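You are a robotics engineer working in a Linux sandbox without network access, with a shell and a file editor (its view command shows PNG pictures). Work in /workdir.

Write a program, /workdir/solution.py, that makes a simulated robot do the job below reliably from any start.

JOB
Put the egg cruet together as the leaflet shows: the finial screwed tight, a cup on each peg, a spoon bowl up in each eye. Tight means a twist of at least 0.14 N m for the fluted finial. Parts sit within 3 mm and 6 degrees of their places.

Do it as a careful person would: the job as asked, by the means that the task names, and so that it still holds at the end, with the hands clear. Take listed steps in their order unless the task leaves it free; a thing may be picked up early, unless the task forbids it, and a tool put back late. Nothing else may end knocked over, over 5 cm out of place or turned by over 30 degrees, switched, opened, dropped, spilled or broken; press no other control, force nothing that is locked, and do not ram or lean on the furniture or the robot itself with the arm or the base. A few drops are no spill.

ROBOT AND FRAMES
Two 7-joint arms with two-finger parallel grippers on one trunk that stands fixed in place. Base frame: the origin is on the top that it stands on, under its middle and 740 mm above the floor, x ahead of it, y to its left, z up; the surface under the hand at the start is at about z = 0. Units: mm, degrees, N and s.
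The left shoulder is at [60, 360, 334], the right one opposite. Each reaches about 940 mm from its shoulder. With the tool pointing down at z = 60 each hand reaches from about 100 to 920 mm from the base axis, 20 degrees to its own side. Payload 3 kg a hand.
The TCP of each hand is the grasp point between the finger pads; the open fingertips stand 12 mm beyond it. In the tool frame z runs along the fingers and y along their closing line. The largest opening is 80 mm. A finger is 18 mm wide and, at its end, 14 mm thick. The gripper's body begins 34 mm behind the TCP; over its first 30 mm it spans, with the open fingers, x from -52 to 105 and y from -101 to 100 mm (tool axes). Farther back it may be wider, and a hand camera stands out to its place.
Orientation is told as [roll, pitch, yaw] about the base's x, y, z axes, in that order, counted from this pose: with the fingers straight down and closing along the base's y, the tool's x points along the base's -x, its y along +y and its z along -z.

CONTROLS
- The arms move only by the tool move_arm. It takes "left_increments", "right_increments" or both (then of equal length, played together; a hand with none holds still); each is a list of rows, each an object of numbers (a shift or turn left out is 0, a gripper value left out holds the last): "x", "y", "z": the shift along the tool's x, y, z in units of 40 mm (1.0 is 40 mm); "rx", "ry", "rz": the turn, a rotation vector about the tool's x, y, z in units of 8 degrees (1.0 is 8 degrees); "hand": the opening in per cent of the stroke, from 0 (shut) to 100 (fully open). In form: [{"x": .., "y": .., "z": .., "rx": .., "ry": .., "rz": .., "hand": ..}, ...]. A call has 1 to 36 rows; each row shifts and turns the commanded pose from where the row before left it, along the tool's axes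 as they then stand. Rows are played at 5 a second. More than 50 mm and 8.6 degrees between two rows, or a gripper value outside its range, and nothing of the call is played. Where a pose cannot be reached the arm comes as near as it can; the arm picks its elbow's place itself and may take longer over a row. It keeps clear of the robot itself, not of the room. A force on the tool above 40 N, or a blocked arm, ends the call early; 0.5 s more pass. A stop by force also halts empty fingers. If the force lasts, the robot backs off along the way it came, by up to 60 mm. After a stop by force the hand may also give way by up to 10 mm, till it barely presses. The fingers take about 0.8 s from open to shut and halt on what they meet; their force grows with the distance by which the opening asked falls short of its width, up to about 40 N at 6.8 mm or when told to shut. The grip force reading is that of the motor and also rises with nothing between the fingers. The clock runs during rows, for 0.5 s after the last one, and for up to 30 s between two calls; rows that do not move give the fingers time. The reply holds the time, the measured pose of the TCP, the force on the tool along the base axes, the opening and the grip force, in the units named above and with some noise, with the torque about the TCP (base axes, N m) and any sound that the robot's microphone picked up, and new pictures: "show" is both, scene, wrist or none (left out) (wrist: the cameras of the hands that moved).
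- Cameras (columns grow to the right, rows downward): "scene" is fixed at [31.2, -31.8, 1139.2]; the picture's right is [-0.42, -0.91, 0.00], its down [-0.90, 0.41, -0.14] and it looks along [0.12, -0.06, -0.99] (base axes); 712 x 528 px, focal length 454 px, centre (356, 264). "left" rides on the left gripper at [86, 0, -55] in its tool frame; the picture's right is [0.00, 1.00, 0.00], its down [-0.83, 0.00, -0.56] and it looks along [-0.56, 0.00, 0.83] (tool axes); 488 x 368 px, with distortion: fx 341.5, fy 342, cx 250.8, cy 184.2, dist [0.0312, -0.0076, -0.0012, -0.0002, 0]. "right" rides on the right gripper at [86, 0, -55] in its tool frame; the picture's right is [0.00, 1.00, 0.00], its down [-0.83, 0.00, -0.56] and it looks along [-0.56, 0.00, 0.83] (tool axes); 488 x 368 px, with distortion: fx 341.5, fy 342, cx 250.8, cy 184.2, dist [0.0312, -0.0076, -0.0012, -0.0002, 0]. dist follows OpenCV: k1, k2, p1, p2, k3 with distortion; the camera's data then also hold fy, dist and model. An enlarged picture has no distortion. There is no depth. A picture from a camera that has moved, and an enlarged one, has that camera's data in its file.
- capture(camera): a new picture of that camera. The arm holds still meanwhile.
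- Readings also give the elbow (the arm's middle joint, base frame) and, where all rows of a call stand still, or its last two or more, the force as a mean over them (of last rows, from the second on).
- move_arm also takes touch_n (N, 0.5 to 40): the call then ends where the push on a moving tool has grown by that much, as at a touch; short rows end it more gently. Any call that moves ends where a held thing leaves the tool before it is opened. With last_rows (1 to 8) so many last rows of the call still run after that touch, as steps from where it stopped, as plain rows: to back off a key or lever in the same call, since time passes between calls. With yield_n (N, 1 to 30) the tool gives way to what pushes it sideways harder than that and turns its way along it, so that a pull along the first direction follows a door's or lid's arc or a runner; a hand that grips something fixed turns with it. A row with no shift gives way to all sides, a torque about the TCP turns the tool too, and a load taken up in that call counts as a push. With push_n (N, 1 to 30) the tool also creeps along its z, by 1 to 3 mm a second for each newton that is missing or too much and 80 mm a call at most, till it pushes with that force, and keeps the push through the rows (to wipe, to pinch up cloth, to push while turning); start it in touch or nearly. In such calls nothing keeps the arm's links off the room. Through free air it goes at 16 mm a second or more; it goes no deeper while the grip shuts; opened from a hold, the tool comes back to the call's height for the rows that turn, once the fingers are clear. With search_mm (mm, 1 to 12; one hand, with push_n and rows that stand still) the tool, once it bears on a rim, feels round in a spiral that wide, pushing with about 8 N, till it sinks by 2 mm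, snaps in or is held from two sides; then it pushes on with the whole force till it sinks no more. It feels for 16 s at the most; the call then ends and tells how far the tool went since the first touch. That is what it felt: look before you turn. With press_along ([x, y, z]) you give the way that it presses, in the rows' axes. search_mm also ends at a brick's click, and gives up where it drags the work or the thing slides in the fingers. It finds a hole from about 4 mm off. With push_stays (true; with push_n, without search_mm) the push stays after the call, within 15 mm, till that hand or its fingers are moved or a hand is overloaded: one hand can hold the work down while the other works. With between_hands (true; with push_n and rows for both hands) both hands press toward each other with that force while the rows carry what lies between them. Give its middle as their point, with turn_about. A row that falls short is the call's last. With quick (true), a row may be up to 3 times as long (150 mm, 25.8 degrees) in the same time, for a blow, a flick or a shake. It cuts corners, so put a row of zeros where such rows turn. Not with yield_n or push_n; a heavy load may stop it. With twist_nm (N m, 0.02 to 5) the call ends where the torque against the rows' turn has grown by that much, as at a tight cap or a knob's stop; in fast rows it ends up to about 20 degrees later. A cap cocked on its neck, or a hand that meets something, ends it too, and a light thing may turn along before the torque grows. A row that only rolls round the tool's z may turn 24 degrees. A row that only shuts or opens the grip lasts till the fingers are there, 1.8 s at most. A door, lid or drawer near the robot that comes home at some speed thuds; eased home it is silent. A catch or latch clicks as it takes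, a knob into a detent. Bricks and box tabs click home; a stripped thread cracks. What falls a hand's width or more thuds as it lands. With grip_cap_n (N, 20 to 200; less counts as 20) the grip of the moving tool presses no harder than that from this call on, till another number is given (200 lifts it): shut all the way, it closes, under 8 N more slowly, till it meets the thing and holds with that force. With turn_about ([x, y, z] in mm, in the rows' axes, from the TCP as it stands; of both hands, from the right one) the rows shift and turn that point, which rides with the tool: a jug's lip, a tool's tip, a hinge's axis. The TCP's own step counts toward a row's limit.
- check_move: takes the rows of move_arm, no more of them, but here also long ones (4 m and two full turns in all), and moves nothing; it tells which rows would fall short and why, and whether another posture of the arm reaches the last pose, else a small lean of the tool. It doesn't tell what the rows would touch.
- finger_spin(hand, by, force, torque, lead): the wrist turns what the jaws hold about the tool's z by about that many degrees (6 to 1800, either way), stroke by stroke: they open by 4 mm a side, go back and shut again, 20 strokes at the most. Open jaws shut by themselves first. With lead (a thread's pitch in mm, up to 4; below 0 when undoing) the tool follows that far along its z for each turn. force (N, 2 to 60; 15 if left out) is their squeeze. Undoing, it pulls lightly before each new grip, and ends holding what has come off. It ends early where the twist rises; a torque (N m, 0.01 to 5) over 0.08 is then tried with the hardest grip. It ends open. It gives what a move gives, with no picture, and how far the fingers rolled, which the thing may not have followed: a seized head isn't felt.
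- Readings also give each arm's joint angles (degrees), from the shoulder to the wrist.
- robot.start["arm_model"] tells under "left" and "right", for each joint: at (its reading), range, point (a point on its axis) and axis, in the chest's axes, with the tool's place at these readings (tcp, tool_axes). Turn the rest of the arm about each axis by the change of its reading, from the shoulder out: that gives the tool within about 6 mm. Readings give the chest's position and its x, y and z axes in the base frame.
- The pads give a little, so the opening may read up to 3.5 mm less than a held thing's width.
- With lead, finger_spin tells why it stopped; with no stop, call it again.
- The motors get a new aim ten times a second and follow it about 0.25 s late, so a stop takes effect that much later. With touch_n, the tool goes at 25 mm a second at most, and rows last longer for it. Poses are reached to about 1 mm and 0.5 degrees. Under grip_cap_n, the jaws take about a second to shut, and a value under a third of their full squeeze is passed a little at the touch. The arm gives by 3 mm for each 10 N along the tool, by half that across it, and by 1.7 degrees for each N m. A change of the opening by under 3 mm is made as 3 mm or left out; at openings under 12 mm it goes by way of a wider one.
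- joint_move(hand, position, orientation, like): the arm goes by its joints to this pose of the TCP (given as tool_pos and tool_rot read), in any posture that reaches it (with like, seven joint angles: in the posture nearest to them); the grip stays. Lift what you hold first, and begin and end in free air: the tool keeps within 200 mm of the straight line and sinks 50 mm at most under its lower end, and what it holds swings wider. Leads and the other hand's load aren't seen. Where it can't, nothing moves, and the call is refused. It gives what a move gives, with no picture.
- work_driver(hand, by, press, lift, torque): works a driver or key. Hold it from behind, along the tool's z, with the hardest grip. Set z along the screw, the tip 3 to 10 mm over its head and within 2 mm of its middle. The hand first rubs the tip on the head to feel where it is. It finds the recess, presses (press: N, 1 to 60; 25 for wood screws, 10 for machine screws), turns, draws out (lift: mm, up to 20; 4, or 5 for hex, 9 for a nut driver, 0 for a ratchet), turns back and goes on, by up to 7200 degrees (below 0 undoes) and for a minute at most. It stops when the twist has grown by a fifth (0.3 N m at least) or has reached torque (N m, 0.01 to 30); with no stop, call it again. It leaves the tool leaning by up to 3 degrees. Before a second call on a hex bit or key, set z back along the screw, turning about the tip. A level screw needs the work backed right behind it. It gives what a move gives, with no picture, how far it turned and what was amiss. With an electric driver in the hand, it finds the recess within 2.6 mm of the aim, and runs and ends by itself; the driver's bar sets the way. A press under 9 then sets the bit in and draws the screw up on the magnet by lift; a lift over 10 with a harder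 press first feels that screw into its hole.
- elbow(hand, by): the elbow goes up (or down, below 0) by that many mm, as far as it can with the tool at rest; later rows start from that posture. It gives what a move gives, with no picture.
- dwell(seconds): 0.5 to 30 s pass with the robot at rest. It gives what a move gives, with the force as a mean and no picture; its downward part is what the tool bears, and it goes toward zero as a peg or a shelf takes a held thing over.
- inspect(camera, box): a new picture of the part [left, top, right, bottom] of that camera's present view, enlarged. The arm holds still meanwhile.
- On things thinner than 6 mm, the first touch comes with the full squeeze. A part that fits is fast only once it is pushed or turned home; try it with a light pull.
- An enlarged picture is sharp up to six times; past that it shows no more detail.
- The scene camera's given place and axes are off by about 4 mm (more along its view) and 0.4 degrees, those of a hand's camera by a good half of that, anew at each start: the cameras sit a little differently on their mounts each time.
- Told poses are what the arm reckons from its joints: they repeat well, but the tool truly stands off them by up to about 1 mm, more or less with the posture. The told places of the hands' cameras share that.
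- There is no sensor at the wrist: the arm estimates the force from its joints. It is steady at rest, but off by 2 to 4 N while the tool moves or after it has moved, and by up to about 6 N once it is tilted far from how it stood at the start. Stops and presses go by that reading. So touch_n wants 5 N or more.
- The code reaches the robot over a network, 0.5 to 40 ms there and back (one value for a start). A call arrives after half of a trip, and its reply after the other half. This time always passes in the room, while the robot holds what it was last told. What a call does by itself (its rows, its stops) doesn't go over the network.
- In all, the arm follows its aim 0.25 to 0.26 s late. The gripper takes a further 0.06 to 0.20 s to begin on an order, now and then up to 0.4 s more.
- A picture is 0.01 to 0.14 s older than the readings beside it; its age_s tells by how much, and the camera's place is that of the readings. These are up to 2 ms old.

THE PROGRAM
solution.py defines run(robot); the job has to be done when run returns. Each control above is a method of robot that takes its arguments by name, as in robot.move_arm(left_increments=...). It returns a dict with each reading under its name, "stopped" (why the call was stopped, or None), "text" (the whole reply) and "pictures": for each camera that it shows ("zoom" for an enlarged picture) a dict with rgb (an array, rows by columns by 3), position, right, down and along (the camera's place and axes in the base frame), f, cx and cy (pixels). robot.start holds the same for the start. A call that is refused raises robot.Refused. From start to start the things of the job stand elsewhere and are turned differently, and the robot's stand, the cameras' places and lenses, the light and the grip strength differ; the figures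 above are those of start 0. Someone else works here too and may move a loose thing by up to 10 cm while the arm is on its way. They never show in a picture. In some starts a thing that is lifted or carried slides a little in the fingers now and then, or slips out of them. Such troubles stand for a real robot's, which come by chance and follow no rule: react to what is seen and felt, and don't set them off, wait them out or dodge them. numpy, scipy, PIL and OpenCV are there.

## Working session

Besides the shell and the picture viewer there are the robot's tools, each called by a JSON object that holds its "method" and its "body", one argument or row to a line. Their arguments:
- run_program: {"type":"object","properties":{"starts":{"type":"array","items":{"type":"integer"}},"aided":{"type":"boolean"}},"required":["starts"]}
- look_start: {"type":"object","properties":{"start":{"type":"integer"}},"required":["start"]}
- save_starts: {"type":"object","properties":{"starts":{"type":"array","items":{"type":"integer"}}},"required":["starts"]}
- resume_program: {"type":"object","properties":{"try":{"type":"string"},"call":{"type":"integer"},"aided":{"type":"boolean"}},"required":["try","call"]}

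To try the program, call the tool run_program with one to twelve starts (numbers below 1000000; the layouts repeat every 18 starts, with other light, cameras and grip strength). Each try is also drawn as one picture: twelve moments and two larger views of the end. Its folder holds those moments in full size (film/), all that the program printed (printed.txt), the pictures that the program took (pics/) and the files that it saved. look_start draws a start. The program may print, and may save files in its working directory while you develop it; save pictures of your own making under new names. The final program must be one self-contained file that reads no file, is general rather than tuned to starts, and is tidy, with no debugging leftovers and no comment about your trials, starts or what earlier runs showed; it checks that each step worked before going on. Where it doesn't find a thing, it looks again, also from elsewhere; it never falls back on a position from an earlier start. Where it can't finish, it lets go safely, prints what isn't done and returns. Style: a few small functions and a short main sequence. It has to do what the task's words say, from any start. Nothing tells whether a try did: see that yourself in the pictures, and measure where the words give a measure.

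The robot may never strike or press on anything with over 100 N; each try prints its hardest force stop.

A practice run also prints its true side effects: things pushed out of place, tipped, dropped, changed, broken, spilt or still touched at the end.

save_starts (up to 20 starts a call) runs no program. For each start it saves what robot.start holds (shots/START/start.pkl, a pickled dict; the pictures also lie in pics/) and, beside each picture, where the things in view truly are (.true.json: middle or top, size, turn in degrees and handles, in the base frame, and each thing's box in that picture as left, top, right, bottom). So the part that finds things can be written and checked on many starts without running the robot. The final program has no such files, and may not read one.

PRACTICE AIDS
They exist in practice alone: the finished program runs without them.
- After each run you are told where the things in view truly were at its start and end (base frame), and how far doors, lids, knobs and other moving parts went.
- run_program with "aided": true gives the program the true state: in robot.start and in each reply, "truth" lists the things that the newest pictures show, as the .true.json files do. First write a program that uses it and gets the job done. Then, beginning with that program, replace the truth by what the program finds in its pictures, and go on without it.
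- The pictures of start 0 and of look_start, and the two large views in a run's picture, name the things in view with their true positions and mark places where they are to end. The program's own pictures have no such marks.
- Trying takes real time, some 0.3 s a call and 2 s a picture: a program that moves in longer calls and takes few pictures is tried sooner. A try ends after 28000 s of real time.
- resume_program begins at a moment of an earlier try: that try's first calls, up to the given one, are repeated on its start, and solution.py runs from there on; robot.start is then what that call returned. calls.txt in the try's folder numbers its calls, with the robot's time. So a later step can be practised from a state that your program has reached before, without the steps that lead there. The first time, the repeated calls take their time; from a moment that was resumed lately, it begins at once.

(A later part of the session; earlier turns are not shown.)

```bash
cd /workdir && cat src/g_scene.py src/h_plan.py
```

```text
# ---------------------------------------------------------------- what stands where

class Thing:
    def __init__(self, kind, frame):
        self.kind, self.frame, self.shape, self.seat = kind, frame, SHAPES[kind], None

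    @property
    def middle(self):
        return apply(self.frame, self.shape.height / 2 * UP)

    @property
    def lies(self):
        return lean(self.frame) > 30


class Scene:
    """The things that were seen, and the room that they leave for an arm."""

    def __init__(self):
        self.things, self.lost = [], []

    def all(self, *kinds):
        return [thing for thing in self.things if thing.kind in kinds]

    def loose(self, *kinds):
        return [thing for thing in self.all(*kinds) if thing.seat is None]

    def lacks_any(self):
        return any(len(self.all(kind)) < count for kind, count in COUNTS.items())

    def drop(self, thing):
        """Forget a thing, and note the place as one to search from."""
        self.things.remove(thing)
        self.lost.append(thing.middle * [1, 1, 0])

    def overlaps(self, new):
        """Whether a part would stand where a loose one is known to be."""
        return any(np.linalg.norm((old.middle - new.middle)[:2]) < 0.7 * (old.shape.radius + new.shape.radius)
                   for old in self.loose(*RESTING))

    def one(self, kind):
        return next(iter(self.all(kind)), None)

    def floor(self, points, margin=0.0):
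        """The height of the table, the board or the tray under the points."""
        if not self.one("board"):
            return np.full(np.shape(points)[:-1], BOARD_TOP)
        local = apply(inverse(self.one("board").frame), points)
        on_board = (np.abs(local[..., :2]) < np.add(BOARD_HALF, margin)).all(-1)
        return BOARD_TOP * on_board + TRAY_FLOOR * (np.hypot(local[..., 0], local[..., 1]) < 106 + margin)

    def space(self, without=None):
        return Space(self, [thing for thing in self.things if thing is not without])


class Space:
    """Some things as a cloud of points."""
    NEAR = np.array([(-80, -130, -260), (135, 130, 40)])

    def __init__(self, scene, things):
        self.scene = scene
        self.cloud = np.vstack([-1e3 * UP] + [apply(thing.frame, thing.shape.skin) for thing in things])
        self.tall, self.tree = self.cloud[self.cloud[:, 2] > 50][::3], cKDTree(self.cloud)

    def round_hand(self, tool, gap):
        """The least gap to the hand; the fingertips may come nearer to things than its body."""
        local = apply(inverse(tool), self.cloud[np.abs(self.cloud[:, 1] - tool[1, 3]) < 280])
        local = local[((local > self.NEAR[0]) & (local < self.NEAR[1])).all(1)]
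        fingers, body = apply(tool, corners(finger_boxes(gap))), apply(tool, corners(PALM))
        ends = apply(tool, TOOL_RODS)
        return min(2 * box_distance(local, finger_boxes(gap)) + 1, box_distance(local, PALM),
                   rod_distance(local, TOOL_RODS, TOOL_RADII),
                   8 * (fingers[..., 2] - self.scene.floor(fingers, 1)).min(),
                   (body[..., 2] - self.scene.floor(body, 5)).min(),
                   (ends[..., 2] - self.scene.floor(ends, 15) - TOOL_RADII[:, None]).min())

    def round_arm(self, chain, angles):
        return rod_distance(self.tall, chain.links(angles)[2:], LINK_RADII[2:])

    def round_thing(self, shape, frame):
        return self.tree.query(apply(frame, shape.hull[::3]), distance_upper_bound=60)[0].min()


# ---------------------------------------------------------------- planning grasps and ways

class Grip:
    """A way to hold a part: the pads' middle and lowest height on it, its width, and the hand's tilts by preference."""

    def __init__(self, height, lowest, width, slack, tilts, sides=(0,), release=3.2):
        self.height, self.lowest, self.tilts, self.sides = height, lowest, tilts, sides
        self.width, self.open, self.released = width, width + 2 * slack, width + 2 * release


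ANY_TILT = (45, 38, 52, 30, 15, 0, -15, -30, -38, -45, -52, 60, -60, 70, 80, -70)
GRIPS = {"rest": [Grip(26, DISH_FLOOR, 18.6, 6, (47, 52, 42))],
         "column": [Grip(22, 0, 22, 9, (52, 45, 60, 38, 70, 80))],
         "carrier": [Grip(9, 0, 71, 4.5, ANY_TILT, (30,), release=4.5)],
         "collar": [Grip(8, 0, 18.6, 9, ANY_TILT)],
         "finial": [Grip(21, 0, 25, 9, ANY_TILT)],
         "cup": [Grip(49, 0, 43, 8, ANY_TILT)],
         "spoon": [Grip(102, 0, 4.7, 9, (15, 30, 0, -15, -30), (90, 270)),
                   Grip(98, 0, 19.4, 6, (45, 38, 52, 30, 15, 0, -15, -30), (0, 180))]}
SPINS = {"carrier": range(0, 360, 60), "finial": range(0, 360, 30), "spoon": (0,)}
STEEP_TILTS = (90, -90, 105, -105, 120, -120, 135, -135)
REVERSIBLE = ("column", "carrier", "collar")


class Stop:
    """A pose of the tool with its joint angles and its cost."""

    def __init__(self, tool=None, angles=None, cost=np.inf):
        self.tool, self.angles, self.cost = tool, angles, cost


def above(hand, stop, height):
    tool = raised(stop.tool, height)
    return Stop(tool, hand.chain.follow(stop.angles, tool[None], 20, 1.0)[0][0])


def stop_at(hand, tool):
    return Stop(tool, hand.chain.postures(tool[None])[0][0])


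def crowding(gap):
    return max(12 - gap, 0) ** 2 / 25 if gap > 1 else np.inf


def best_stop(hand, space, tools, gap, extra=0.0, heights=(0, 15, 35, 60, 100), bound=np.inf):
    """Of these poses, each come to from above, the one that leaves the most room and strains the arm least."""
    if bound <= 0 or not len(tools):
        return Stop()
    tools = np.array(tools)
    angles, costs = hand.chain.postures(tools)
    costs, best = costs + extra, Stop(cost=bound)
    for refused in hand.refused:
        costs += 8 * np.exp(-np.square((tools - refused)[:, :3] @ [0, 0, -200, 1] / 60).sum(1))
        costs[np.abs(tools - refused).max((1, 2)) < 0.1] = np.inf
    for index in np.argsort(costs):
        if costs[index] >= best.cost:
            break
        cost = costs[index]
        for height in heights:
            if cost < best.cost:
                cost = max(cost, costs[index] + crowding(space.round_hand(raised(tools[index], height), gap)))
        if cost < best.cost:
            cost += crowding(space.round_arm(hand.chain, angles[index]) / 3)
            cost += 2 * crowding(hand.round_robot(tools[index], angles[index]) / 4)
        if cost < best.cost:
            best = Stop(tools[index], angles[index], cost)
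    return best if best.tool is not None else Stop()


def alike(kind, frames):
    """The frames with every turn that leaves a part of this kind as it was."""
    return [frame @ turn("z", spin) for frame in frames for spin in SPINS.get(kind, range(0, 360, 15))]


def grasps(thing, grip, tilt):
    """For each way to hold the thing with this tilt: its frame in the tool's, and the tool's poses that give that."""
    tips, flipped = np.array([(-9, 0, 12), (9, 0, 12)]), shift(z=thing.shape.height) @ turn("x", 180)
    for end in [np.eye(4), flipped][:1 + (thing.kind in REVERSIBLE)]:
        for side in grip.sides:
            grasp = shift(z=grip.height) @ turn("z", side) @ turn("y", tilt) @ DOWN @ shift(z=-3)
            frames = [frame for frame in alike(thing.kind, [thing.frame @ end])
                      if abs((frame @ grasp)[2, 1]) < 0.13 and (frame @ grasp)[2, 2] < -0.45]
            if frames and thing.lies:
                floor = apply(frames[0], thing.shape.hull)[:, 2].min()
                lowest = max(apply(frames[0], grip.height * UP)[2] - 7.5, floor + 0.9)
                lift = lowest - apply(frames[0] @ grasp, tips)[:, 2].min()
                grasp = inverse(frames[0]) @ raised(frames[0] @ grasp, lift)
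            if frames:
                grasp = raised(grasp, max(0, grip.lowest + 1.5 - apply(grasp, tips)[:, 2].min()))
                yield inverse(grasp), [frame @ grasp for frame in frames]


class Plan:
    """Which hand takes a thing how, and where it lets go."""

    def __init__(self, thing=None, hand=None, grip=None, hold=None, pick=None, place=None, cost=np.inf):
        self.thing, self.hand, self.grip, self.hold = thing, hand, grip, hold
        self.pick, self.place, self.cost = pick, place, cost


def plan_place(space, hand, kind, grip, hold, goals, bound=np.inf):
    tools = np.array(alike(kind, goals)) @ inverse(hold)
    tools = tools[(tools[:, 2, 2] < 0.1) & (np.abs(tools[:, 2, 1]) < 0.35)]
    return best_stop(hand, space, tools, grip.released, bound=bound)


def plan_transfer(scene, hands, thing, goals, bound=np.inf, more_tilts=()):
    """The cheapest way, if any, to take the thing and let go of it at one of the goals."""
    before, after, best = scene.space(), scene.space(without=thing), Plan(cost=bound)
    for grip in GRIPS[thing.kind]:
        tilts = grip.tilts + more_tilts
        if thing.lies:
            tilts = sorted(tilts, key=lambda tilt: abs(abs(tilt) - 64) + 10 * (tilt < 0))
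        for rank, tilt in enumerate(tilts):
            for (hold, tools), hand in product(grasps(thing, grip, tilt), hands):
                cost = 0.15 * rank
                pick = best_stop(hand, before, tools, grip.open, bound=best.cost - cost)
                if pick.cost < np.inf:
                    place = plan_place(after, hand, thing.kind, grip, hold, goals, best.cost - cost - pick.cost)
                    if place.cost < np.inf:
                        best = Plan(thing, hand, grip, hold, pick, place, cost + pick.cost + place.cost)
    return best


def clearings(scene, thing):
    """The ways for the thing to rest at the roomiest spots on the board."""
    spots = apply(scene.one("board").frame, lattice((100, 340, 0, 0, 0, 0), [20] * 6)[:, :3])
    cloud = scene.space(thing).cloud
    room = cKDTree(cloud[cloud[:, 2] > BOARD_TOP + 1, :2]).query(spots[:, :2])[0]
    return [shift(*spot) @ turn("z", yaw) @ resting(thing.kind, tilt) for spot in peaks(spots, room, 70, 3)
            for tilt in RESTING[thing.kind] for yaw in (range(0, 360, 60) if tilt % 180 else (0,))]


def handy(scene, hands, thing, frame, goals):
    """Whether the thing could easily be taken from that frame to one of the goals."""
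    known, thing.frame = thing.frame, frame
    plan = plan_transfer(scene, hands, thing, goals, 4)
    thing.frame = known
    return plan.thing is not None


def viewpoint(space, hand, target, distance, slants=(0, 15, 30), sides=range(0, 360, 30), rolls=range(0, 360, 30)):
    """A stop whose camera looks at the target from that far, slanted from the vertical as little as may be."""
    choices = [(slant, side, roll) for slant in slants for side in (sides if slant else (0,)) for roll in rolls]
    tools = [shift(*target) @ turn("z", side) @ turn("y", slant) @ turn("z", roll - side - 90) @ shift(z=distance)
             @ turn("x", 180) @ inverse(hand.mount) for slant, side, roll in choices]
    extra = np.array([slants.index(slant) + 0.02 * rolls.index(roll) for slant, _, roll in choices])
    return best_stop(hand, space, tools, 100, extra, (0, 60))


def route(space, hand, start, end, lowest):
    """Tool poses and joint angles up from the start, across by the joints as low as there is room, and to the end."""
    best = -np.inf, None, None
    for height in np.arange(lowest, 450, 30):
        tops = np.array([raised(stop.tool, max(0, height - stop.tool[2, 3])) for stop in (start, end)])
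        ends = hand.chain.follow(np.array([start.angles, end.angles]), tops, 20, 1.0)[0]
        ends = np.clip(ends, hand.chain.low + 0.12, hand.chain.high - 0.12)
        angles = np.linspace(*ends, 3 + int(np.abs(ends[1] - ends[0]) @ [8, 8, 4, 8, 3, 3, 2]))
        tools = hand.chain.forward(angles)[0]
        room = min(space.round_hand(tool, hand.gap) for tool in tools)
        room = min(room, *(space.round_arm(hand.chain, step) for step in angles))
        room = min(room, *(hand.round_robot(*step) for step in zip(tools[1:-1], angles[1:-1])))
        if hand.held:
            room = min(room, *(space.round_thing(hand.held.shape, tool @ hand.hold) for tool in tools))
        best = max(best, (min(room, 18), tools, angles), key=lambda way: way[0])
        if room >= 18:
            break
    if best[0] < 5:
        raise Trouble(f"no free way for the {hand.side} hand")
    return best[1:]
```

```bash
cd /workdir && cat src/i_find.py src/j_cell.py
```

```text
# ---------------------------------------------------------------- finding things

RESTING = {"rest": (0,), "column": (0, 90), "carrier": (0,), "collar": (0, 90), "finial": (0, 90), "cup": (0, 83, 180)}
LEAST_SHARE = {"rest": 0.48, "column": 0.48, "carrier": 0.5, "collar": 0.6, "finial": 0.42, "cup": 0.55, "spoon": 0.5}
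LEAST_EVIDENCE = {"rest": 60, "column": 28, "carrier": 150, "collar": 35, "finial": 30, "cup": 80}
SEARCHED = np.add(BOARD_HALF, (170, 150))


def resting(kind, tilt):
    """The frame of a part that rests on z = 0 with that tilt and its middle over the origin."""
    frame = turn("y", tilt) @ shift(z=-SHAPES[kind].height / 2)
    return raised(frame, -apply(frame, SHAPES[kind].hull)[:, 2].min())


def hide(view, things, grow=2.0):
    """Disregard these things, with a margin (mm), in the view."""
    for thing in things:
        for piece in thing.shape.pieces:
            view.block(apply(thing.frame, piece), grow * view.scale(thing.middle))


def hide_surroundings(view, scene, hands):
    """Disregard the robot, the board's corners, the stand, the leaflet and what lies far from the board."""
    for foot, radius in [((0, 0, 0), 68)] + [(hand.chain.shoulder * [1, 1, 0], 92) for hand in hands]:
        view.block(np.vstack([foot + (radius - 0.05 * z) * ring(radius, 20) + z * UP for z in range(0, 350, 40)]))
    board = scene.one("board").frame
    for x, y in product((-1, 1), repeat=2):
        view.block(apply(board, 12 * ring(12, 10) + (x * BOARD_HALF[0], y * BOARD_HALF[1], -4)))
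    for side, axis in product((-1, 1), range(2)):
        beyond = lattice((1500, 1500, 0, 0, 0, 0), [50] * 6)[:, :3]
        beyond[:, axis] = side * (np.abs(beyond[:, axis]) + SEARCHED[axis])
        view.block(apply(board, beyond))
    hide(view, scene.all("board", "stand", "leaflet"), 5)


def refit(views, thing, span, step=0.8):
    """Fit a loose part anew within the span (mm) of where it was thought to be."""
    pivot = shift(*thing.middle) @ turn("z", heading(thing.frame[:, 2]) * thing.lies)
    swing = 8 if thing.lies or thing.kind in SPINS else 0
    slack = (30, 30, 0.3, 0, 3, 20) if thing.lies else (30, 30, 0.1, 0, 0, 3 * swing)
    return locate(views, thing.shape, thing.frame, pivot, (span, span, 0, 0, 0, swing), slack, step, 2)


def right_tone(view, thing):
    """Whether the black collar looks dark, and the cream column light."""
    columns, rows = np.clip(view.project(apply(thing.frame, thing.shape.skin)), 0, view.size - 1).astype(int).T
    tone = np.median(view.rgb[rows, columns].max(1)) / np.median(view.rgb.max(2))
    return {"collar": tone < 0.85, "column": tone > 0.85}.get(thing.kind, True)


def identify(view, scene, point, span=30):
    """The part, in any way that it can rest, that best explains the edges near the point; or None."""
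    twists, guesses = lattice((span, span, 0, 0, 0, 0), [2] * 6), []
    pivot = shift(*point[:2], scene.floor(point))
    for kind, tilt in [(kind, tilt) for kind in RESTING for tilt in RESTING[kind]]:
        yaws = range(0, 360, 12) if tilt % 180 else range(0, SPINS[kind][1], 6) if kind in SPINS else (0,)
        frames = [pivot @ turn("z", yaw) @ resting(kind, tilt) for yaw in yaws]
        scores = np.array([rough_scores(view, SHAPES[kind], frame, pivot, twists, 1.5) for frame in frames])
        which, where = np.unravel_index(scores.argmax(), scores.shape)
        guesses.append((scores.max(), Thing(kind, twist(twists[where]) @ frames[which])))
    best, most = None, 0
    for _, thing in sorted(guesses, key=lambda guess: -guess[0])[:6]:
        height = thing.middle[2] + scene.floor(thing.middle) - pivot[2, 3]
        thing.frame = shift(*view.ground(view.project(thing.middle), height) - thing.middle) @ thing.frame
        fit = refit([view], thing, 2.5)
        thing.frame = fit.frame
        if (fit.evidence > max(most, LEAST_EVIDENCE[thing.kind]) and fit.share > LEAST_SHARE[thing.kind]
                and fit.shown > 0.6 and right_tone(view, thing) and not scene.overlaps(thing)):
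            best, most = thing, fit.evidence
    return best


# ---------------------------------------------------------------- moving about and looking

class Cell:
    """The two hands and the scene that they work in; one hand is parked while the other works."""

    def __init__(self, robot):
        self.robot, self.scene = robot, Scene()
        self.hands = [Hand(robot, side) for side in ("left", "right")]
        self.active, self.surveys = self.hands[1], 0

    def traverse(self, hand, stop, lowest):
        tools, angles = route(self.scene.space(hand.held), hand, Stop(hand.tool, hand.angles), stop, lowest)
        hand.go(*tools, rest=0)
        if not hand.held and np.abs(hand.angles - angles[-1]).max() > 0.35:
            with suppress(self.robot.Refused):
                hand.swing_to(tools[-1], angles[-1])
        hand.go(stop.tool, rest=3)

    def park(self, hand):
        if apart(hand.tool, hand.parking) > 20:
            self.traverse(hand, stop_at(hand, hand.parking), 380)

    def travel(self, hand, stop, lowest=240):
        self.park(self.hands[hand is self.hands[0]])
        self.active = hand
        self.traverse(hand, stop, lowest)

    def go_and_view(self, point, distance, **options):
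        """Bring a camera, that of the working hand if it can, to look at the point; gives its hand."""
        for hand in sorted(self.hands, key=lambda hand: hand is not self.active):
            stop = viewpoint(self.scene.space(), hand, point, distance, **options)
            if stop.cost < 3:
                self.travel(hand, stop, 240 if self.scene.one("leaflet") else 380)
                return hand
        raise Trouble("there is no place to look from")

    def find_stand(self):
        """Find the stand and the board that it stands on."""
        for y in (0, -250, 250):
            view, guess = self.go_and_view((350, y, 0), 520, rolls=(0, 180)).look(), shift(350, y, BOARD_TOP)
            fit = locate([view], SHAPES["stand"], guess, guess, (160, 280, 0, 0, 0, 0), (50, 50, 15, 0, 0, 0), 4, 8)
            board = locate([view], SHAPES["board"], fit.frame, fit.frame, (0, 0, 0, 0, 0, 30), (1, 1, 1, 0, 0, 20), 4)
            if fit.share > 0.42 and board.share > 0.42:
                frame = shift(*fit.frame[:2, 3], BOARD_TOP) @ turn("z", heading(board.frame[:, 0]))
                self.scene.things += [Thing("stand", frame), Thing("board", frame)]
                return
        raise Trouble("the stand was not found")

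    def set_up_camera(self, hand):
        """Learn how the hand's camera sits, from views of the stand; gives the stand's frame as this arm sees it."""
        stand, views = self.scene.one("stand").frame, []
        for side, height in ((-100, 285), (0, 185), (100, 235), (-50, 210), (50, 260)):
            side = side * np.sign(hand.chain.shoulder[1]) + heading(stand[:3, 3] - hand.chain.shoulder)
            tool = shift(*stand[:2, 3], height) @ turn("z", side) @ shift(x=-15) @ turn("y", 12) @ DOWN
            self.travel(hand, stop_at(hand, tool), 240 if views else 380)
            views.append(hand.look())
            if len(views) >= 3:
                with suppress(Trouble):
                    hand.mount_error, stand = calibrate(views, stand)
                    return stand
        raise Trouble(f"the {hand.side} camera could not be set up")

    def find_leaflet(self):
        """The leaflet stands behind the board, in the arms' way."""
        board, views = self.scene.one("board"), []
        guess = board.frame @ shift(BOARD_HALF[0] + 70, 0, -BOARD_TOP)
        for y in (-130, 130, 0, 260, -260):
            views.append(self.go_and_view(apply(guess, (-90, y, 0)), 520, rolls=(180, 0, 150, 210)).look())
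            views[-1].block(apply(board.frame, board.shape.hull), 3)
            fit = locate(views, SHAPES["leaflet"], guess, guess, (70, 150, 0, 0, 0, 20), (50, 50, 0, 0, 0.3, 10), 6, 6)
            if fit.share > 0.65 and len(views) > 1:
                self.scene.things.append(Thing("leaflet", fit.frame))
                return
        raise Trouble("the leaflet was not found")

    def set_up(self):
        self.find_stand()
        frame = np.mean([self.set_up_camera(hand) for hand in self.hands[::-1]], axis=0)
        self.scene.one("stand").frame = self.scene.one("board").frame = frame
        self.scene.things += [Thing("spoon", frame @ hole) for hole in RACK_HOLES]
        self.find_leaflet()
        self.survey()

    def survey(self):
        """Look the whole table over; later rounds look from other places, more keenly, and only while parts lack."""
        offset = np.array([(0, 0), (50, -150), (-50, 110)][self.surveys % 3])
        for place in ((100, -280), (-150, -280), (-150, 60), (-150, 400), (100, 400), (100, 60)):
            if self.scene.lacks_any():
                with suppress(Trouble):
                    self.look_over(apply(self.scene.one("board").frame, (*place + offset, 0)))
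        self.surveys, self.scene.lost = self.surveys + 1, []

    def search(self):
        """Look for the parts that have gone from their places: near there first, then everywhere."""
        places, self.scene.lost = self.scene.lost, []
        for place in places:
            if self.scene.lacks_any():
                with suppress(Trouble):
                    self.look_over(place)
        if places and self.scene.lacks_any():
            self.survey()

    def look_over(self, point):
        """Bring the scene up to date round the point: forget the parts that are gone, and enter new ones."""
        hand, scene = self.go_and_view(point, 420, rolls=(0, 180, 30, -30, 150, 210, 90, -90)), self.scene
        view, loose = hand.look(), scene.loose(*RESTING)
        hide_surroundings(view, scene, self.hands)
        hide(view, [thing for thing in scene.things if thing not in loose])
        for thing in sorted(loose, key=lambda thing: -thing.middle[2]):
            fit = Fit([view], thing.shape, thing.frame, 2.0)
            if fit.shown < 0.6 or fit.share > 0.55 or self.confirm(hand, thing):
                hide(view, [thing], 3)
        for _ in range(16):
            pixel, busy = view.busiest(8 * view.scale(point), 0.055 if self.surveys and scene.lacks_any() else 0.08)
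            if busy < (0.12 if scene.lacks_any() else 0.35):
                break
            spot = view.ground(pixel, scene.floor(view.ground(pixel, 25)) + 16)
            zoom = hand.look(spot[None], 60)
            hide_surroundings(zoom, scene, self.hands)
            hide(zoom, scene.things, 0.5)
            view.block(spot + 18 * ring(18, 5))
            if thing := identify(zoom, scene, spot):
                scene.things.append(thing)
                hide(view, [thing], 3)

    def close_up(self, hand, thing, margin):
        """An enlarged view of the thing, without what stands before it."""
        view = hand.look(apply(thing.frame, thing.shape.hull), margin)
        reach = np.linalg.norm(thing.middle - view.eye) - 15
        hide(view, [other for other in self.scene.all(*GRIPS) if np.linalg.norm(other.middle - view.eye) < reach], 0.5)
        return view

    def confirm(self, hand, thing):
        """Look closely whether a loose part is still near its known place; else forget it."""
        view, known = self.close_up(hand, thing, 14), thing.frame
        if thing.kind == "spoon":
            fit = locate([view], thing.shape, known, known @ shift(z=25), (2, 2, 0, 3, 3, 0), (1.5, 1.5, 0.2, 3, 3, 2))
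        else:
            fit = refit([view], thing, 8)
        if fit.share < LEAST_SHARE[thing.kind] - 0.07:
            self.scene.drop(thing)
        thing.frame = fit.frame
        return thing in self.scene.things
```

```bash
cd /workdir && cat src/k_hands.py src/l_job.py
```

```text
# ---------------------------------------------------------------- taking and placing

SQUEEZE, HOVER = 20, 60


def choose_plan(cell, things, goals, more_tilts=()):
    """The best plan for any of the things that the arm's own check agrees with, or None; goes over the thing."""
    for _ in range(6):
        best = Plan()
        for thing in things:
            if best.cost > 2.5:
                plan = plan_transfer(cell.scene, cell.hands, thing, goals, best.cost, more_tilts)
                best = plan if plan.thing else best
        if not best.thing:
            break
        cell.travel(best.hand, above(best.hand, best.pick, HOVER))
        if best.hand.can_reach(best.pick.tool):
            return best
        best.hand.refused.append(best.pick.tool)
    return None


def gripped(hand):
    return max(1.5, hand.held_by.width - 5) < hand.gap < hand.held_by.width + 3


def check_grip(hand):
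    if not gripped(hand):
        raise Trouble(f"the {hand.held.kind} is not in the fingers (opening {hand.gap} mm)")


def take(cell, plan):
    """From above the thing: look, go down, grip it and lift it."""
    hand, thing, known = plan.hand, plan.thing, plan.thing.frame
    if not cell.confirm(hand, thing):
        raise Trouble(f"the {thing.kind} is not where it was seen")
    tool = thing.frame @ inverse(known) @ plan.pick.tool
    if thing.kind == "spoon":
        tool = pose(tool[:3, 3], plan.pick.tool[:3, :3])
    if cell.scene.space().round_hand(tool, plan.grip.open) < 0.5:
        raise Trouble(f"there is no room for the fingers at the {thing.kind}")
    hand.grip(plan.grip.open)
    hand.go(raised(tool, HOVER - 10), rest=0)
    if not hand.move(tool, stride=20, touch_n=9) and apart(hand.tool, tool) > 2:
        hand.refused.append(plan.pick.tool)
        raise Trouble(f"the fingers met something at the {thing.kind}")
    hand.settle(tool)
    hand.grip(0, SQUEEZE)
    hand.held, hand.hold, hand.held_by = thing, plan.hold, plan.grip
    check_grip(hand)
    hand.go(raised(tool, RACK_TOP + 12 if thing.kind == "spoon" else 25), stride=15)
    check_grip(hand)


def measure_hold(hand, also=()):
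    """See how the held thing really sits in the fingers; gives the view."""
    check_grip(hand)
    shape, frame = hand.held.shape, hand.tool @ hand.hold
    view = hand.look(np.vstack([apply(frame, shape.hull), *also]), 8)
    if hand.held.kind == "spoon":
        spans, slack = (3, 0, 3, 5, 9, 0), (3, 0.7, 3, 5, 10, 3)
    else:
        spans, slack = (6, 0, 6, 0, 12, 0), (3, 0.3, 3, 0.7, 4, 0.7)
    usual = refine([view], shape, view.tool @ hand.hold, view.tool, np.divide(slack, 5), reach=1.2)
    slid = locate([view], shape, view.tool @ hand.hold, view.tool, spans, slack, 1.0, 4)
    doubt = 0.1 * abs(usual.evidence) + 6 + shape.spacing * (apart(slid.frame, usual.frame) / 2) ** 3
    fit = slid if slid.evidence > usual.evidence + doubt else usual
    if fit.share > LEAST_SHARE[hand.held.kind] - 0.1:
        hand.hold = inverse(view.tool) @ fit.frame
    return view


def line_up(cell, hand, goals, clearance):
    """Bring the held thing right over one of the goals, just clear of its pin; gives that goal."""
    for _ in range(4):
        space = cell.scene.space(hand.held)
        stop = plan_place(space, hand, hand.held.kind, hand.held_by, hand.hold, goals)
        if stop.tool is None:
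            raise Trouble(f"there is no way to place the {hand.held.kind} as it is held")
        cell.travel(hand, above(hand, stop, clearance + 16), 100)
        if not hand.can_reach(stop.tool):
            hand.refused.append(stop.tool)
            continue
        goal = stop.tool @ hand.hold
        measure_hold(hand)
        tool = goal @ inverse(hand.hold)
        if space.round_hand(tool, hand.held_by.released) > 1 and apart(tool, stop.tool) < 15:
            hand.settle(raised(tool, clearance + 6))
            return goal
    raise Trouble(f"the {hand.held.kind} could not be lined up")


def lower(hand, goal, clearance):
    """Let the held thing down over its pin until it rests; tells whether it came down all the way."""
    tool, searches = goal @ inverse(hand.hold), 0
    while searches < 3:
        before = hand.tool[2, 3] - tool[2, 3]
        hand.move(raised(tool, -3), stride=5, touch_n=12)
        check_grip(hand)
        height = hand.tool[2, 3] - tool[2, 3]
        if height > 2.5 and (height > clearance - 4 or height > before - 3):
            hand.move(hand.aim, rest=3, push_n=10, search_mm=5, press_along=(-hand.tool[2, :3]).tolist())
            height, searches = hand.tool[2, 3] - tool[2, 3], searches + 1
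        if height <= min(7, clearance / 2 + 0.5) or height > clearance - 2:
            return height < clearance - 1.5
        tool = shift(*hand.tool[:2, 3] - tool[:2, 3]) @ tool
    return False


def let_go(hand):
    """Open just enough, rise clear and open fully."""
    thing, hand.held = hand.held, None
    thing.frame = hand.tool @ hand.hold
    hand.grip(hand.held_by.released)
    hand.go(raised(hand.tool, HOVER), stride=15)
    hand.grip(80)


def set_down(cell, hand, goals):
    """Lay the held thing on the board at one of the goals."""
    tool = line_up(cell, hand, goals, 5) @ inverse(hand.hold)
    hand.move(raised(tool, -0.5), stride=3, touch_n=6)
    let_go(hand)


def seat_on_pin(cell, hand, seats, pin_top):
    """Put the held part over the rod or a peg, down to one of the seats; gives that seat."""
    clearance = pin_top - seats[0][2, 3]
    for _ in range(3):
        goal = line_up(cell, hand, seats, clearance)
        if lower(hand, goal, clearance):
            let_go(hand)
            return goal
        hand.go(raised(hand.tool, clearance + 16 - (hand.tool @ hand.hold)[2, 3] + goal[2, 3]), stride=10)
    raise Trouble(f"the {hand.held.kind} does not go on")


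def see_carrier(cell, view):
    """Fit the carrier anew in this view, without what stands in it or over it."""
    carrier = cell.scene.one("carrier")
    hide(view, cell.scene.all("collar", "finial", "spoon"), 0.5)
    fit = locate([view], carrier.shape, carrier.frame, carrier.frame, (2, 2, 0, 0, 0, 6), (2, 2, 0.3, 0.3, 0.3, 6))
    if fit.share > 0.4:
        carrier.frame = fit.frame
    return fit


def spoon_seats(cell, height=0.0):
    carrier, stand = cell.scene.one("carrier").frame, cell.scene.one("stand").frame
    return [shift(*(carrier @ eye @ shift(z=16))[:2, 3], stand[2, 3] + TRAY_FLOOR + DISH_FLOOR + height)
            @ turn("z", heading((carrier @ eye)[:, 0]) + 180) for eye in EYES]


def seat_in_eye(cell, hand, goals):
    """Stand the held spoon in the eye at one of the goals; gives its seat."""
    spoon, eye_top = hand.held, cell.scene.one("carrier").frame[2, 3] + SHAPES["carrier"].height
    clearance = eye_top - goals[0][2, 3]
    for _ in range(3):
        goal = line_up(cell, hand, goals, clearance)
        for _ in range(4):
            view = measure_hold(hand, [raised(goal, clearance - 6)[:3, 3]])
            spoon.frame = view.tool @ hand.hold
            see_carrier(cell, view)
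            goal = min(spoon_seats(cell, SPOON_DROP), key=lambda seat: apart(seat, goal))
            tool = goal @ inverse(hand.hold)
            if np.linalg.norm((spoon.frame - goal)[:2, 3]) < 0.6 and lean(spoon.frame) < 1.5:
                break
            hand.settle(raised(tool, clearance + 6), 0.25)
        else:
            continue
        space = cell.scene.space(spoon)
        while (tool @ hand.hold)[2, 3] > goal[2, 3] - SPOON_DROP + 6 and space.round_hand(raised(tool, -4), hand.gap + 8) > 5:
            tool = raised(tool, -4)
        down = hand.move(tool, stride=5, touch_n=6)
        view = measure_hold(hand)
        frame = view.tool @ hand.hold
        if down and np.linalg.norm(apply(frame, (eye_top - frame[2, 3]) * UP)[:2] - goal[:2, 3]) < 2.5:
            let_go(hand)
            return raised(goal, -SPOON_DROP)
        hand.go(raised(hand.tool, eye_top + 16 - frame[2, 3]), stride=10)
    raise Trouble("the spoon does not go into its eye")


# ---------------------------------------------------------------- the job

STACK = ("rest", "column", "carrier", "collar", "finial")
THREAD, PITCH, TORQUE, SPOON_DROP = 7.0, 1.25, 0.2, 28.0


def free_seats(cell, kind):
    """The frames in which a part of this kind is still to be let go."""
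    stand = cell.scene.one("stand").frame
    if kind in STACK:
        below = sum(SHAPES[part].height for part in STACK[:STACK.index(kind)])
        seats = [stand @ shift(z=TRAY_FLOOR + below + THREAD * (kind == "finial"))]
    else:
        seats = spoon_seats(cell) if kind == "spoon" else [stand @ peg @ shift(z=TRAY_FLOOR) for peg in PEGS]
    taken = [thing.seat for thing in cell.scene.all(kind) if thing.seat is not None]
    return [seat for seat in seats if all(np.linalg.norm((seat - other)[:2, 3]) > 12 for other in taken)]


def next_goals(cell, kind):
    """Where to let go of the next part: any free seat, but for spoons over the one farthest from the right arm."""
    seats = free_seats(cell, kind)
    if kind != "spoon":
        return seats
    return [raised(max(seats, key=lambda seat: np.linalg.norm(seat[:3, 3] - cell.hands[1].chain.shoulder)), SPOON_DROP)]


def make_room(cell, thing, goals):
    """Lay the thing where it is better to take, or else move a neighbour out of the way."""
    scene = cell.scene
    moves = [(thing, [frame for frame in clearings(scene, thing) if handy(scene, cell.hands, thing, frame, goals)])]
    neighbours = sorted(scene.loose(*RESTING), key=lambda other: apart(other.frame, thing.frame))[1:]
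    moves += [(other, clearings(scene, other)) for other in neighbours if apart(other.frame, thing.frame) < 160]
    for mover, frames in moves:
        if plan := frames and choose_plan(cell, [mover], frames, STEEP_TILTS):
            take(cell, plan)
            return set_down(cell, plan.hand, frames)
    raise Trouble(f"there is no way to take the {thing.kind}")


def fetch(cell, kind):
    """Find a loose part of this kind and pick it up."""
    for _ in range(5):
        cell.search()
        if not cell.scene.loose(kind):
            cell.survey()
        if not cell.scene.loose(kind):
            raise Trouble(f"no loose {kind} was found")
        first = min(cell.scene.loose(kind), key=lambda t: (not t.lies, -round(t.middle[0] / 30), -t.middle[1]))
        if kind != "spoon":
            cell.look_over(first.middle)
        if first in cell.scene.things:
            things = sorted(cell.scene.loose(kind), key=lambda thing: apart(thing.frame, first.frame))
            if plan := choose_plan(cell, things, next_goals(cell, kind)):
                return take(cell, plan)
            make_room(cell, first, next_goals(cell, kind))
    raise Trouble(f"the {kind} could not be taken")


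def seen_in_seat(cell, hand, thing, seat):
    """Look whether the part stands in this seat; if so, enter it there."""
    thing.frame, swing = seat, 4 * (thing.kind == "spoon")
    view = cell.close_up(hand, thing, 10)
    pivot = seat @ shift(z=58 if swing else 0)
    fit = locate([view], thing.shape, seat, pivot, (2, 2, 0, swing, swing, 0), (2, 2, 0.5, 0.5 + swing, 0.5 + swing, 5))
    if fit.share < LEAST_SHARE[thing.kind] - 0.08 or fit.shown < 0.3:
        return False
    thing.seat = seat
    if thing.kind == "carrier":
        thing.frame = pose(seat[:3, 3], turn("z", heading(fit.frame[:, 0]))[:3, :3])
    return True


def check_seated(cell, thing, seat):
    """Make sure that the part stands in its seat, if need be from other sides; else forget it."""
    outward = heading(seat[:3, 3] - cell.scene.one("stand").frame[:3, 3]) if thing.kind not in STACK else 180
    for side in (None, outward, outward + 60, outward - 60):
        with suppress(Trouble):
            hand = cell.active if side is None else cell.go_and_view(
                apply(seat, thing.shape.height / 2 * UP), 260, slants=(40, 25), sides=(side, side + 20, side - 20))
            if seen_in_seat(cell, hand, thing, seat):
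                return
    cell.scene.drop(thing)
    raise Trouble(f"the {thing.kind} is not seen in its place")


def recover(cell):
    """After trouble: lay down what is still held, get clear, and see whether what slipped fell into its seat."""
    hand, thing = cell.active, cell.active.held
    if thing and gripped(hand):
        return set_down(cell, hand, clearings(cell.scene, thing))
    if thing:
        thing.frame, hand.held = hand.tool @ hand.hold, None
        hand.grip(max(hand.gap + 6, hand.held_by.released))
    hand.move(raised(hand.tool, max(0, 220 - hand.tool[2, 3])), stride=20)
    hand.grip(80)
    if thing:
        under = [seat for seat in free_seats(cell, thing.kind) if np.linalg.norm((seat - thing.frame)[:2, 3]) < 10]
        check_seated(cell, thing, under[0]) if under else cell.scene.drop(thing)


def install(cell, kind):
    """Put the parts of this kind in their places, trying anew after trouble."""
    for _ in range(COUNTS[kind] + 7):
        if not free_seats(cell, kind):
            return
        try:
            if not cell.active.held:
                fetch(cell, kind)
            hand, thing, goals = cell.active, cell.active.held, next_goals(cell, kind)
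            if thing.kind != kind:
                raise Trouble(f"the {thing.kind} is still in the hand")
            if kind == "spoon":
                seat = seat_in_eye(cell, hand, goals)
            else:
                seat = seat_on_pin(cell, hand, goals, BOARD_TOP + (PEG_TOP if kind == "cup" else ROD_TOP))
            check_seated(cell, thing, seat)
        except (Trouble, cell.robot.Refused) as trouble:
            print(f"Trying anew: {trouble}")
            with suppress(Trouble, cell.robot.Refused):
                recover(cell)
    if free_seats(cell, kind):
        raise Trouble(f"a {kind} is not in its place")


def tighten(cell):
    """Screw the finial down until it takes the torque."""
    finial, hand = cell.scene.one("finial"), cell.active
    grip, bottom, depth = GRIPS["finial"][0], finial.seat[2, 3] - THREAD, 0.0
    for _ in range(6):
        tools = [frame @ shift(z=grip.height + 2 - depth) @ DOWN for frame in alike("finial", [finial.seat])]
        stop = best_stop(hand, cell.scene.space(), tools, grip.open)
        cell.travel(hand, above(hand, stop, 45), 200)
        hand.grip(grip.open)
        hand.go(stop.tool, stride=20, touch_n=8)
        hand.settle(stop.tool)
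        hand.grip(0, 200)
        if abs(hand.gap - grip.width) > 3.5:
            raise Trouble("the finial is not between the fingers")
        hand.read(cell.robot.finger_spin(hand=hand.side, by=1500, force=15, torque=TORQUE, lead=PITCH))
        hand.aim, tight = hand.tool, "rose to the torque" in (hand.reply["stopped"] or "")
        depth = min(THREAD, depth + stop.tool[2, 3] - hand.tool[2, 3])
        hand.go(raised(hand.tool, HOVER), stride=15)
        hand.grip(80)
        if tight:
            finial.frame = finial.seat = raised(finial.seat, bottom - finial.seat[2, 3])
            return
    raise Trouble("the finial is not tight")


def run(robot):
    cell = Cell(robot)
    try:
        cell.set_up()
        for kind in STACK:
            install(cell, kind)
        tighten(cell)
        for kind in ("cup", "spoon"):
            install(cell, kind)
    except (Trouble, robot.Refused) as trouble:
        print(f"Not done: {trouble}")
    cell.park(cell.active)
```

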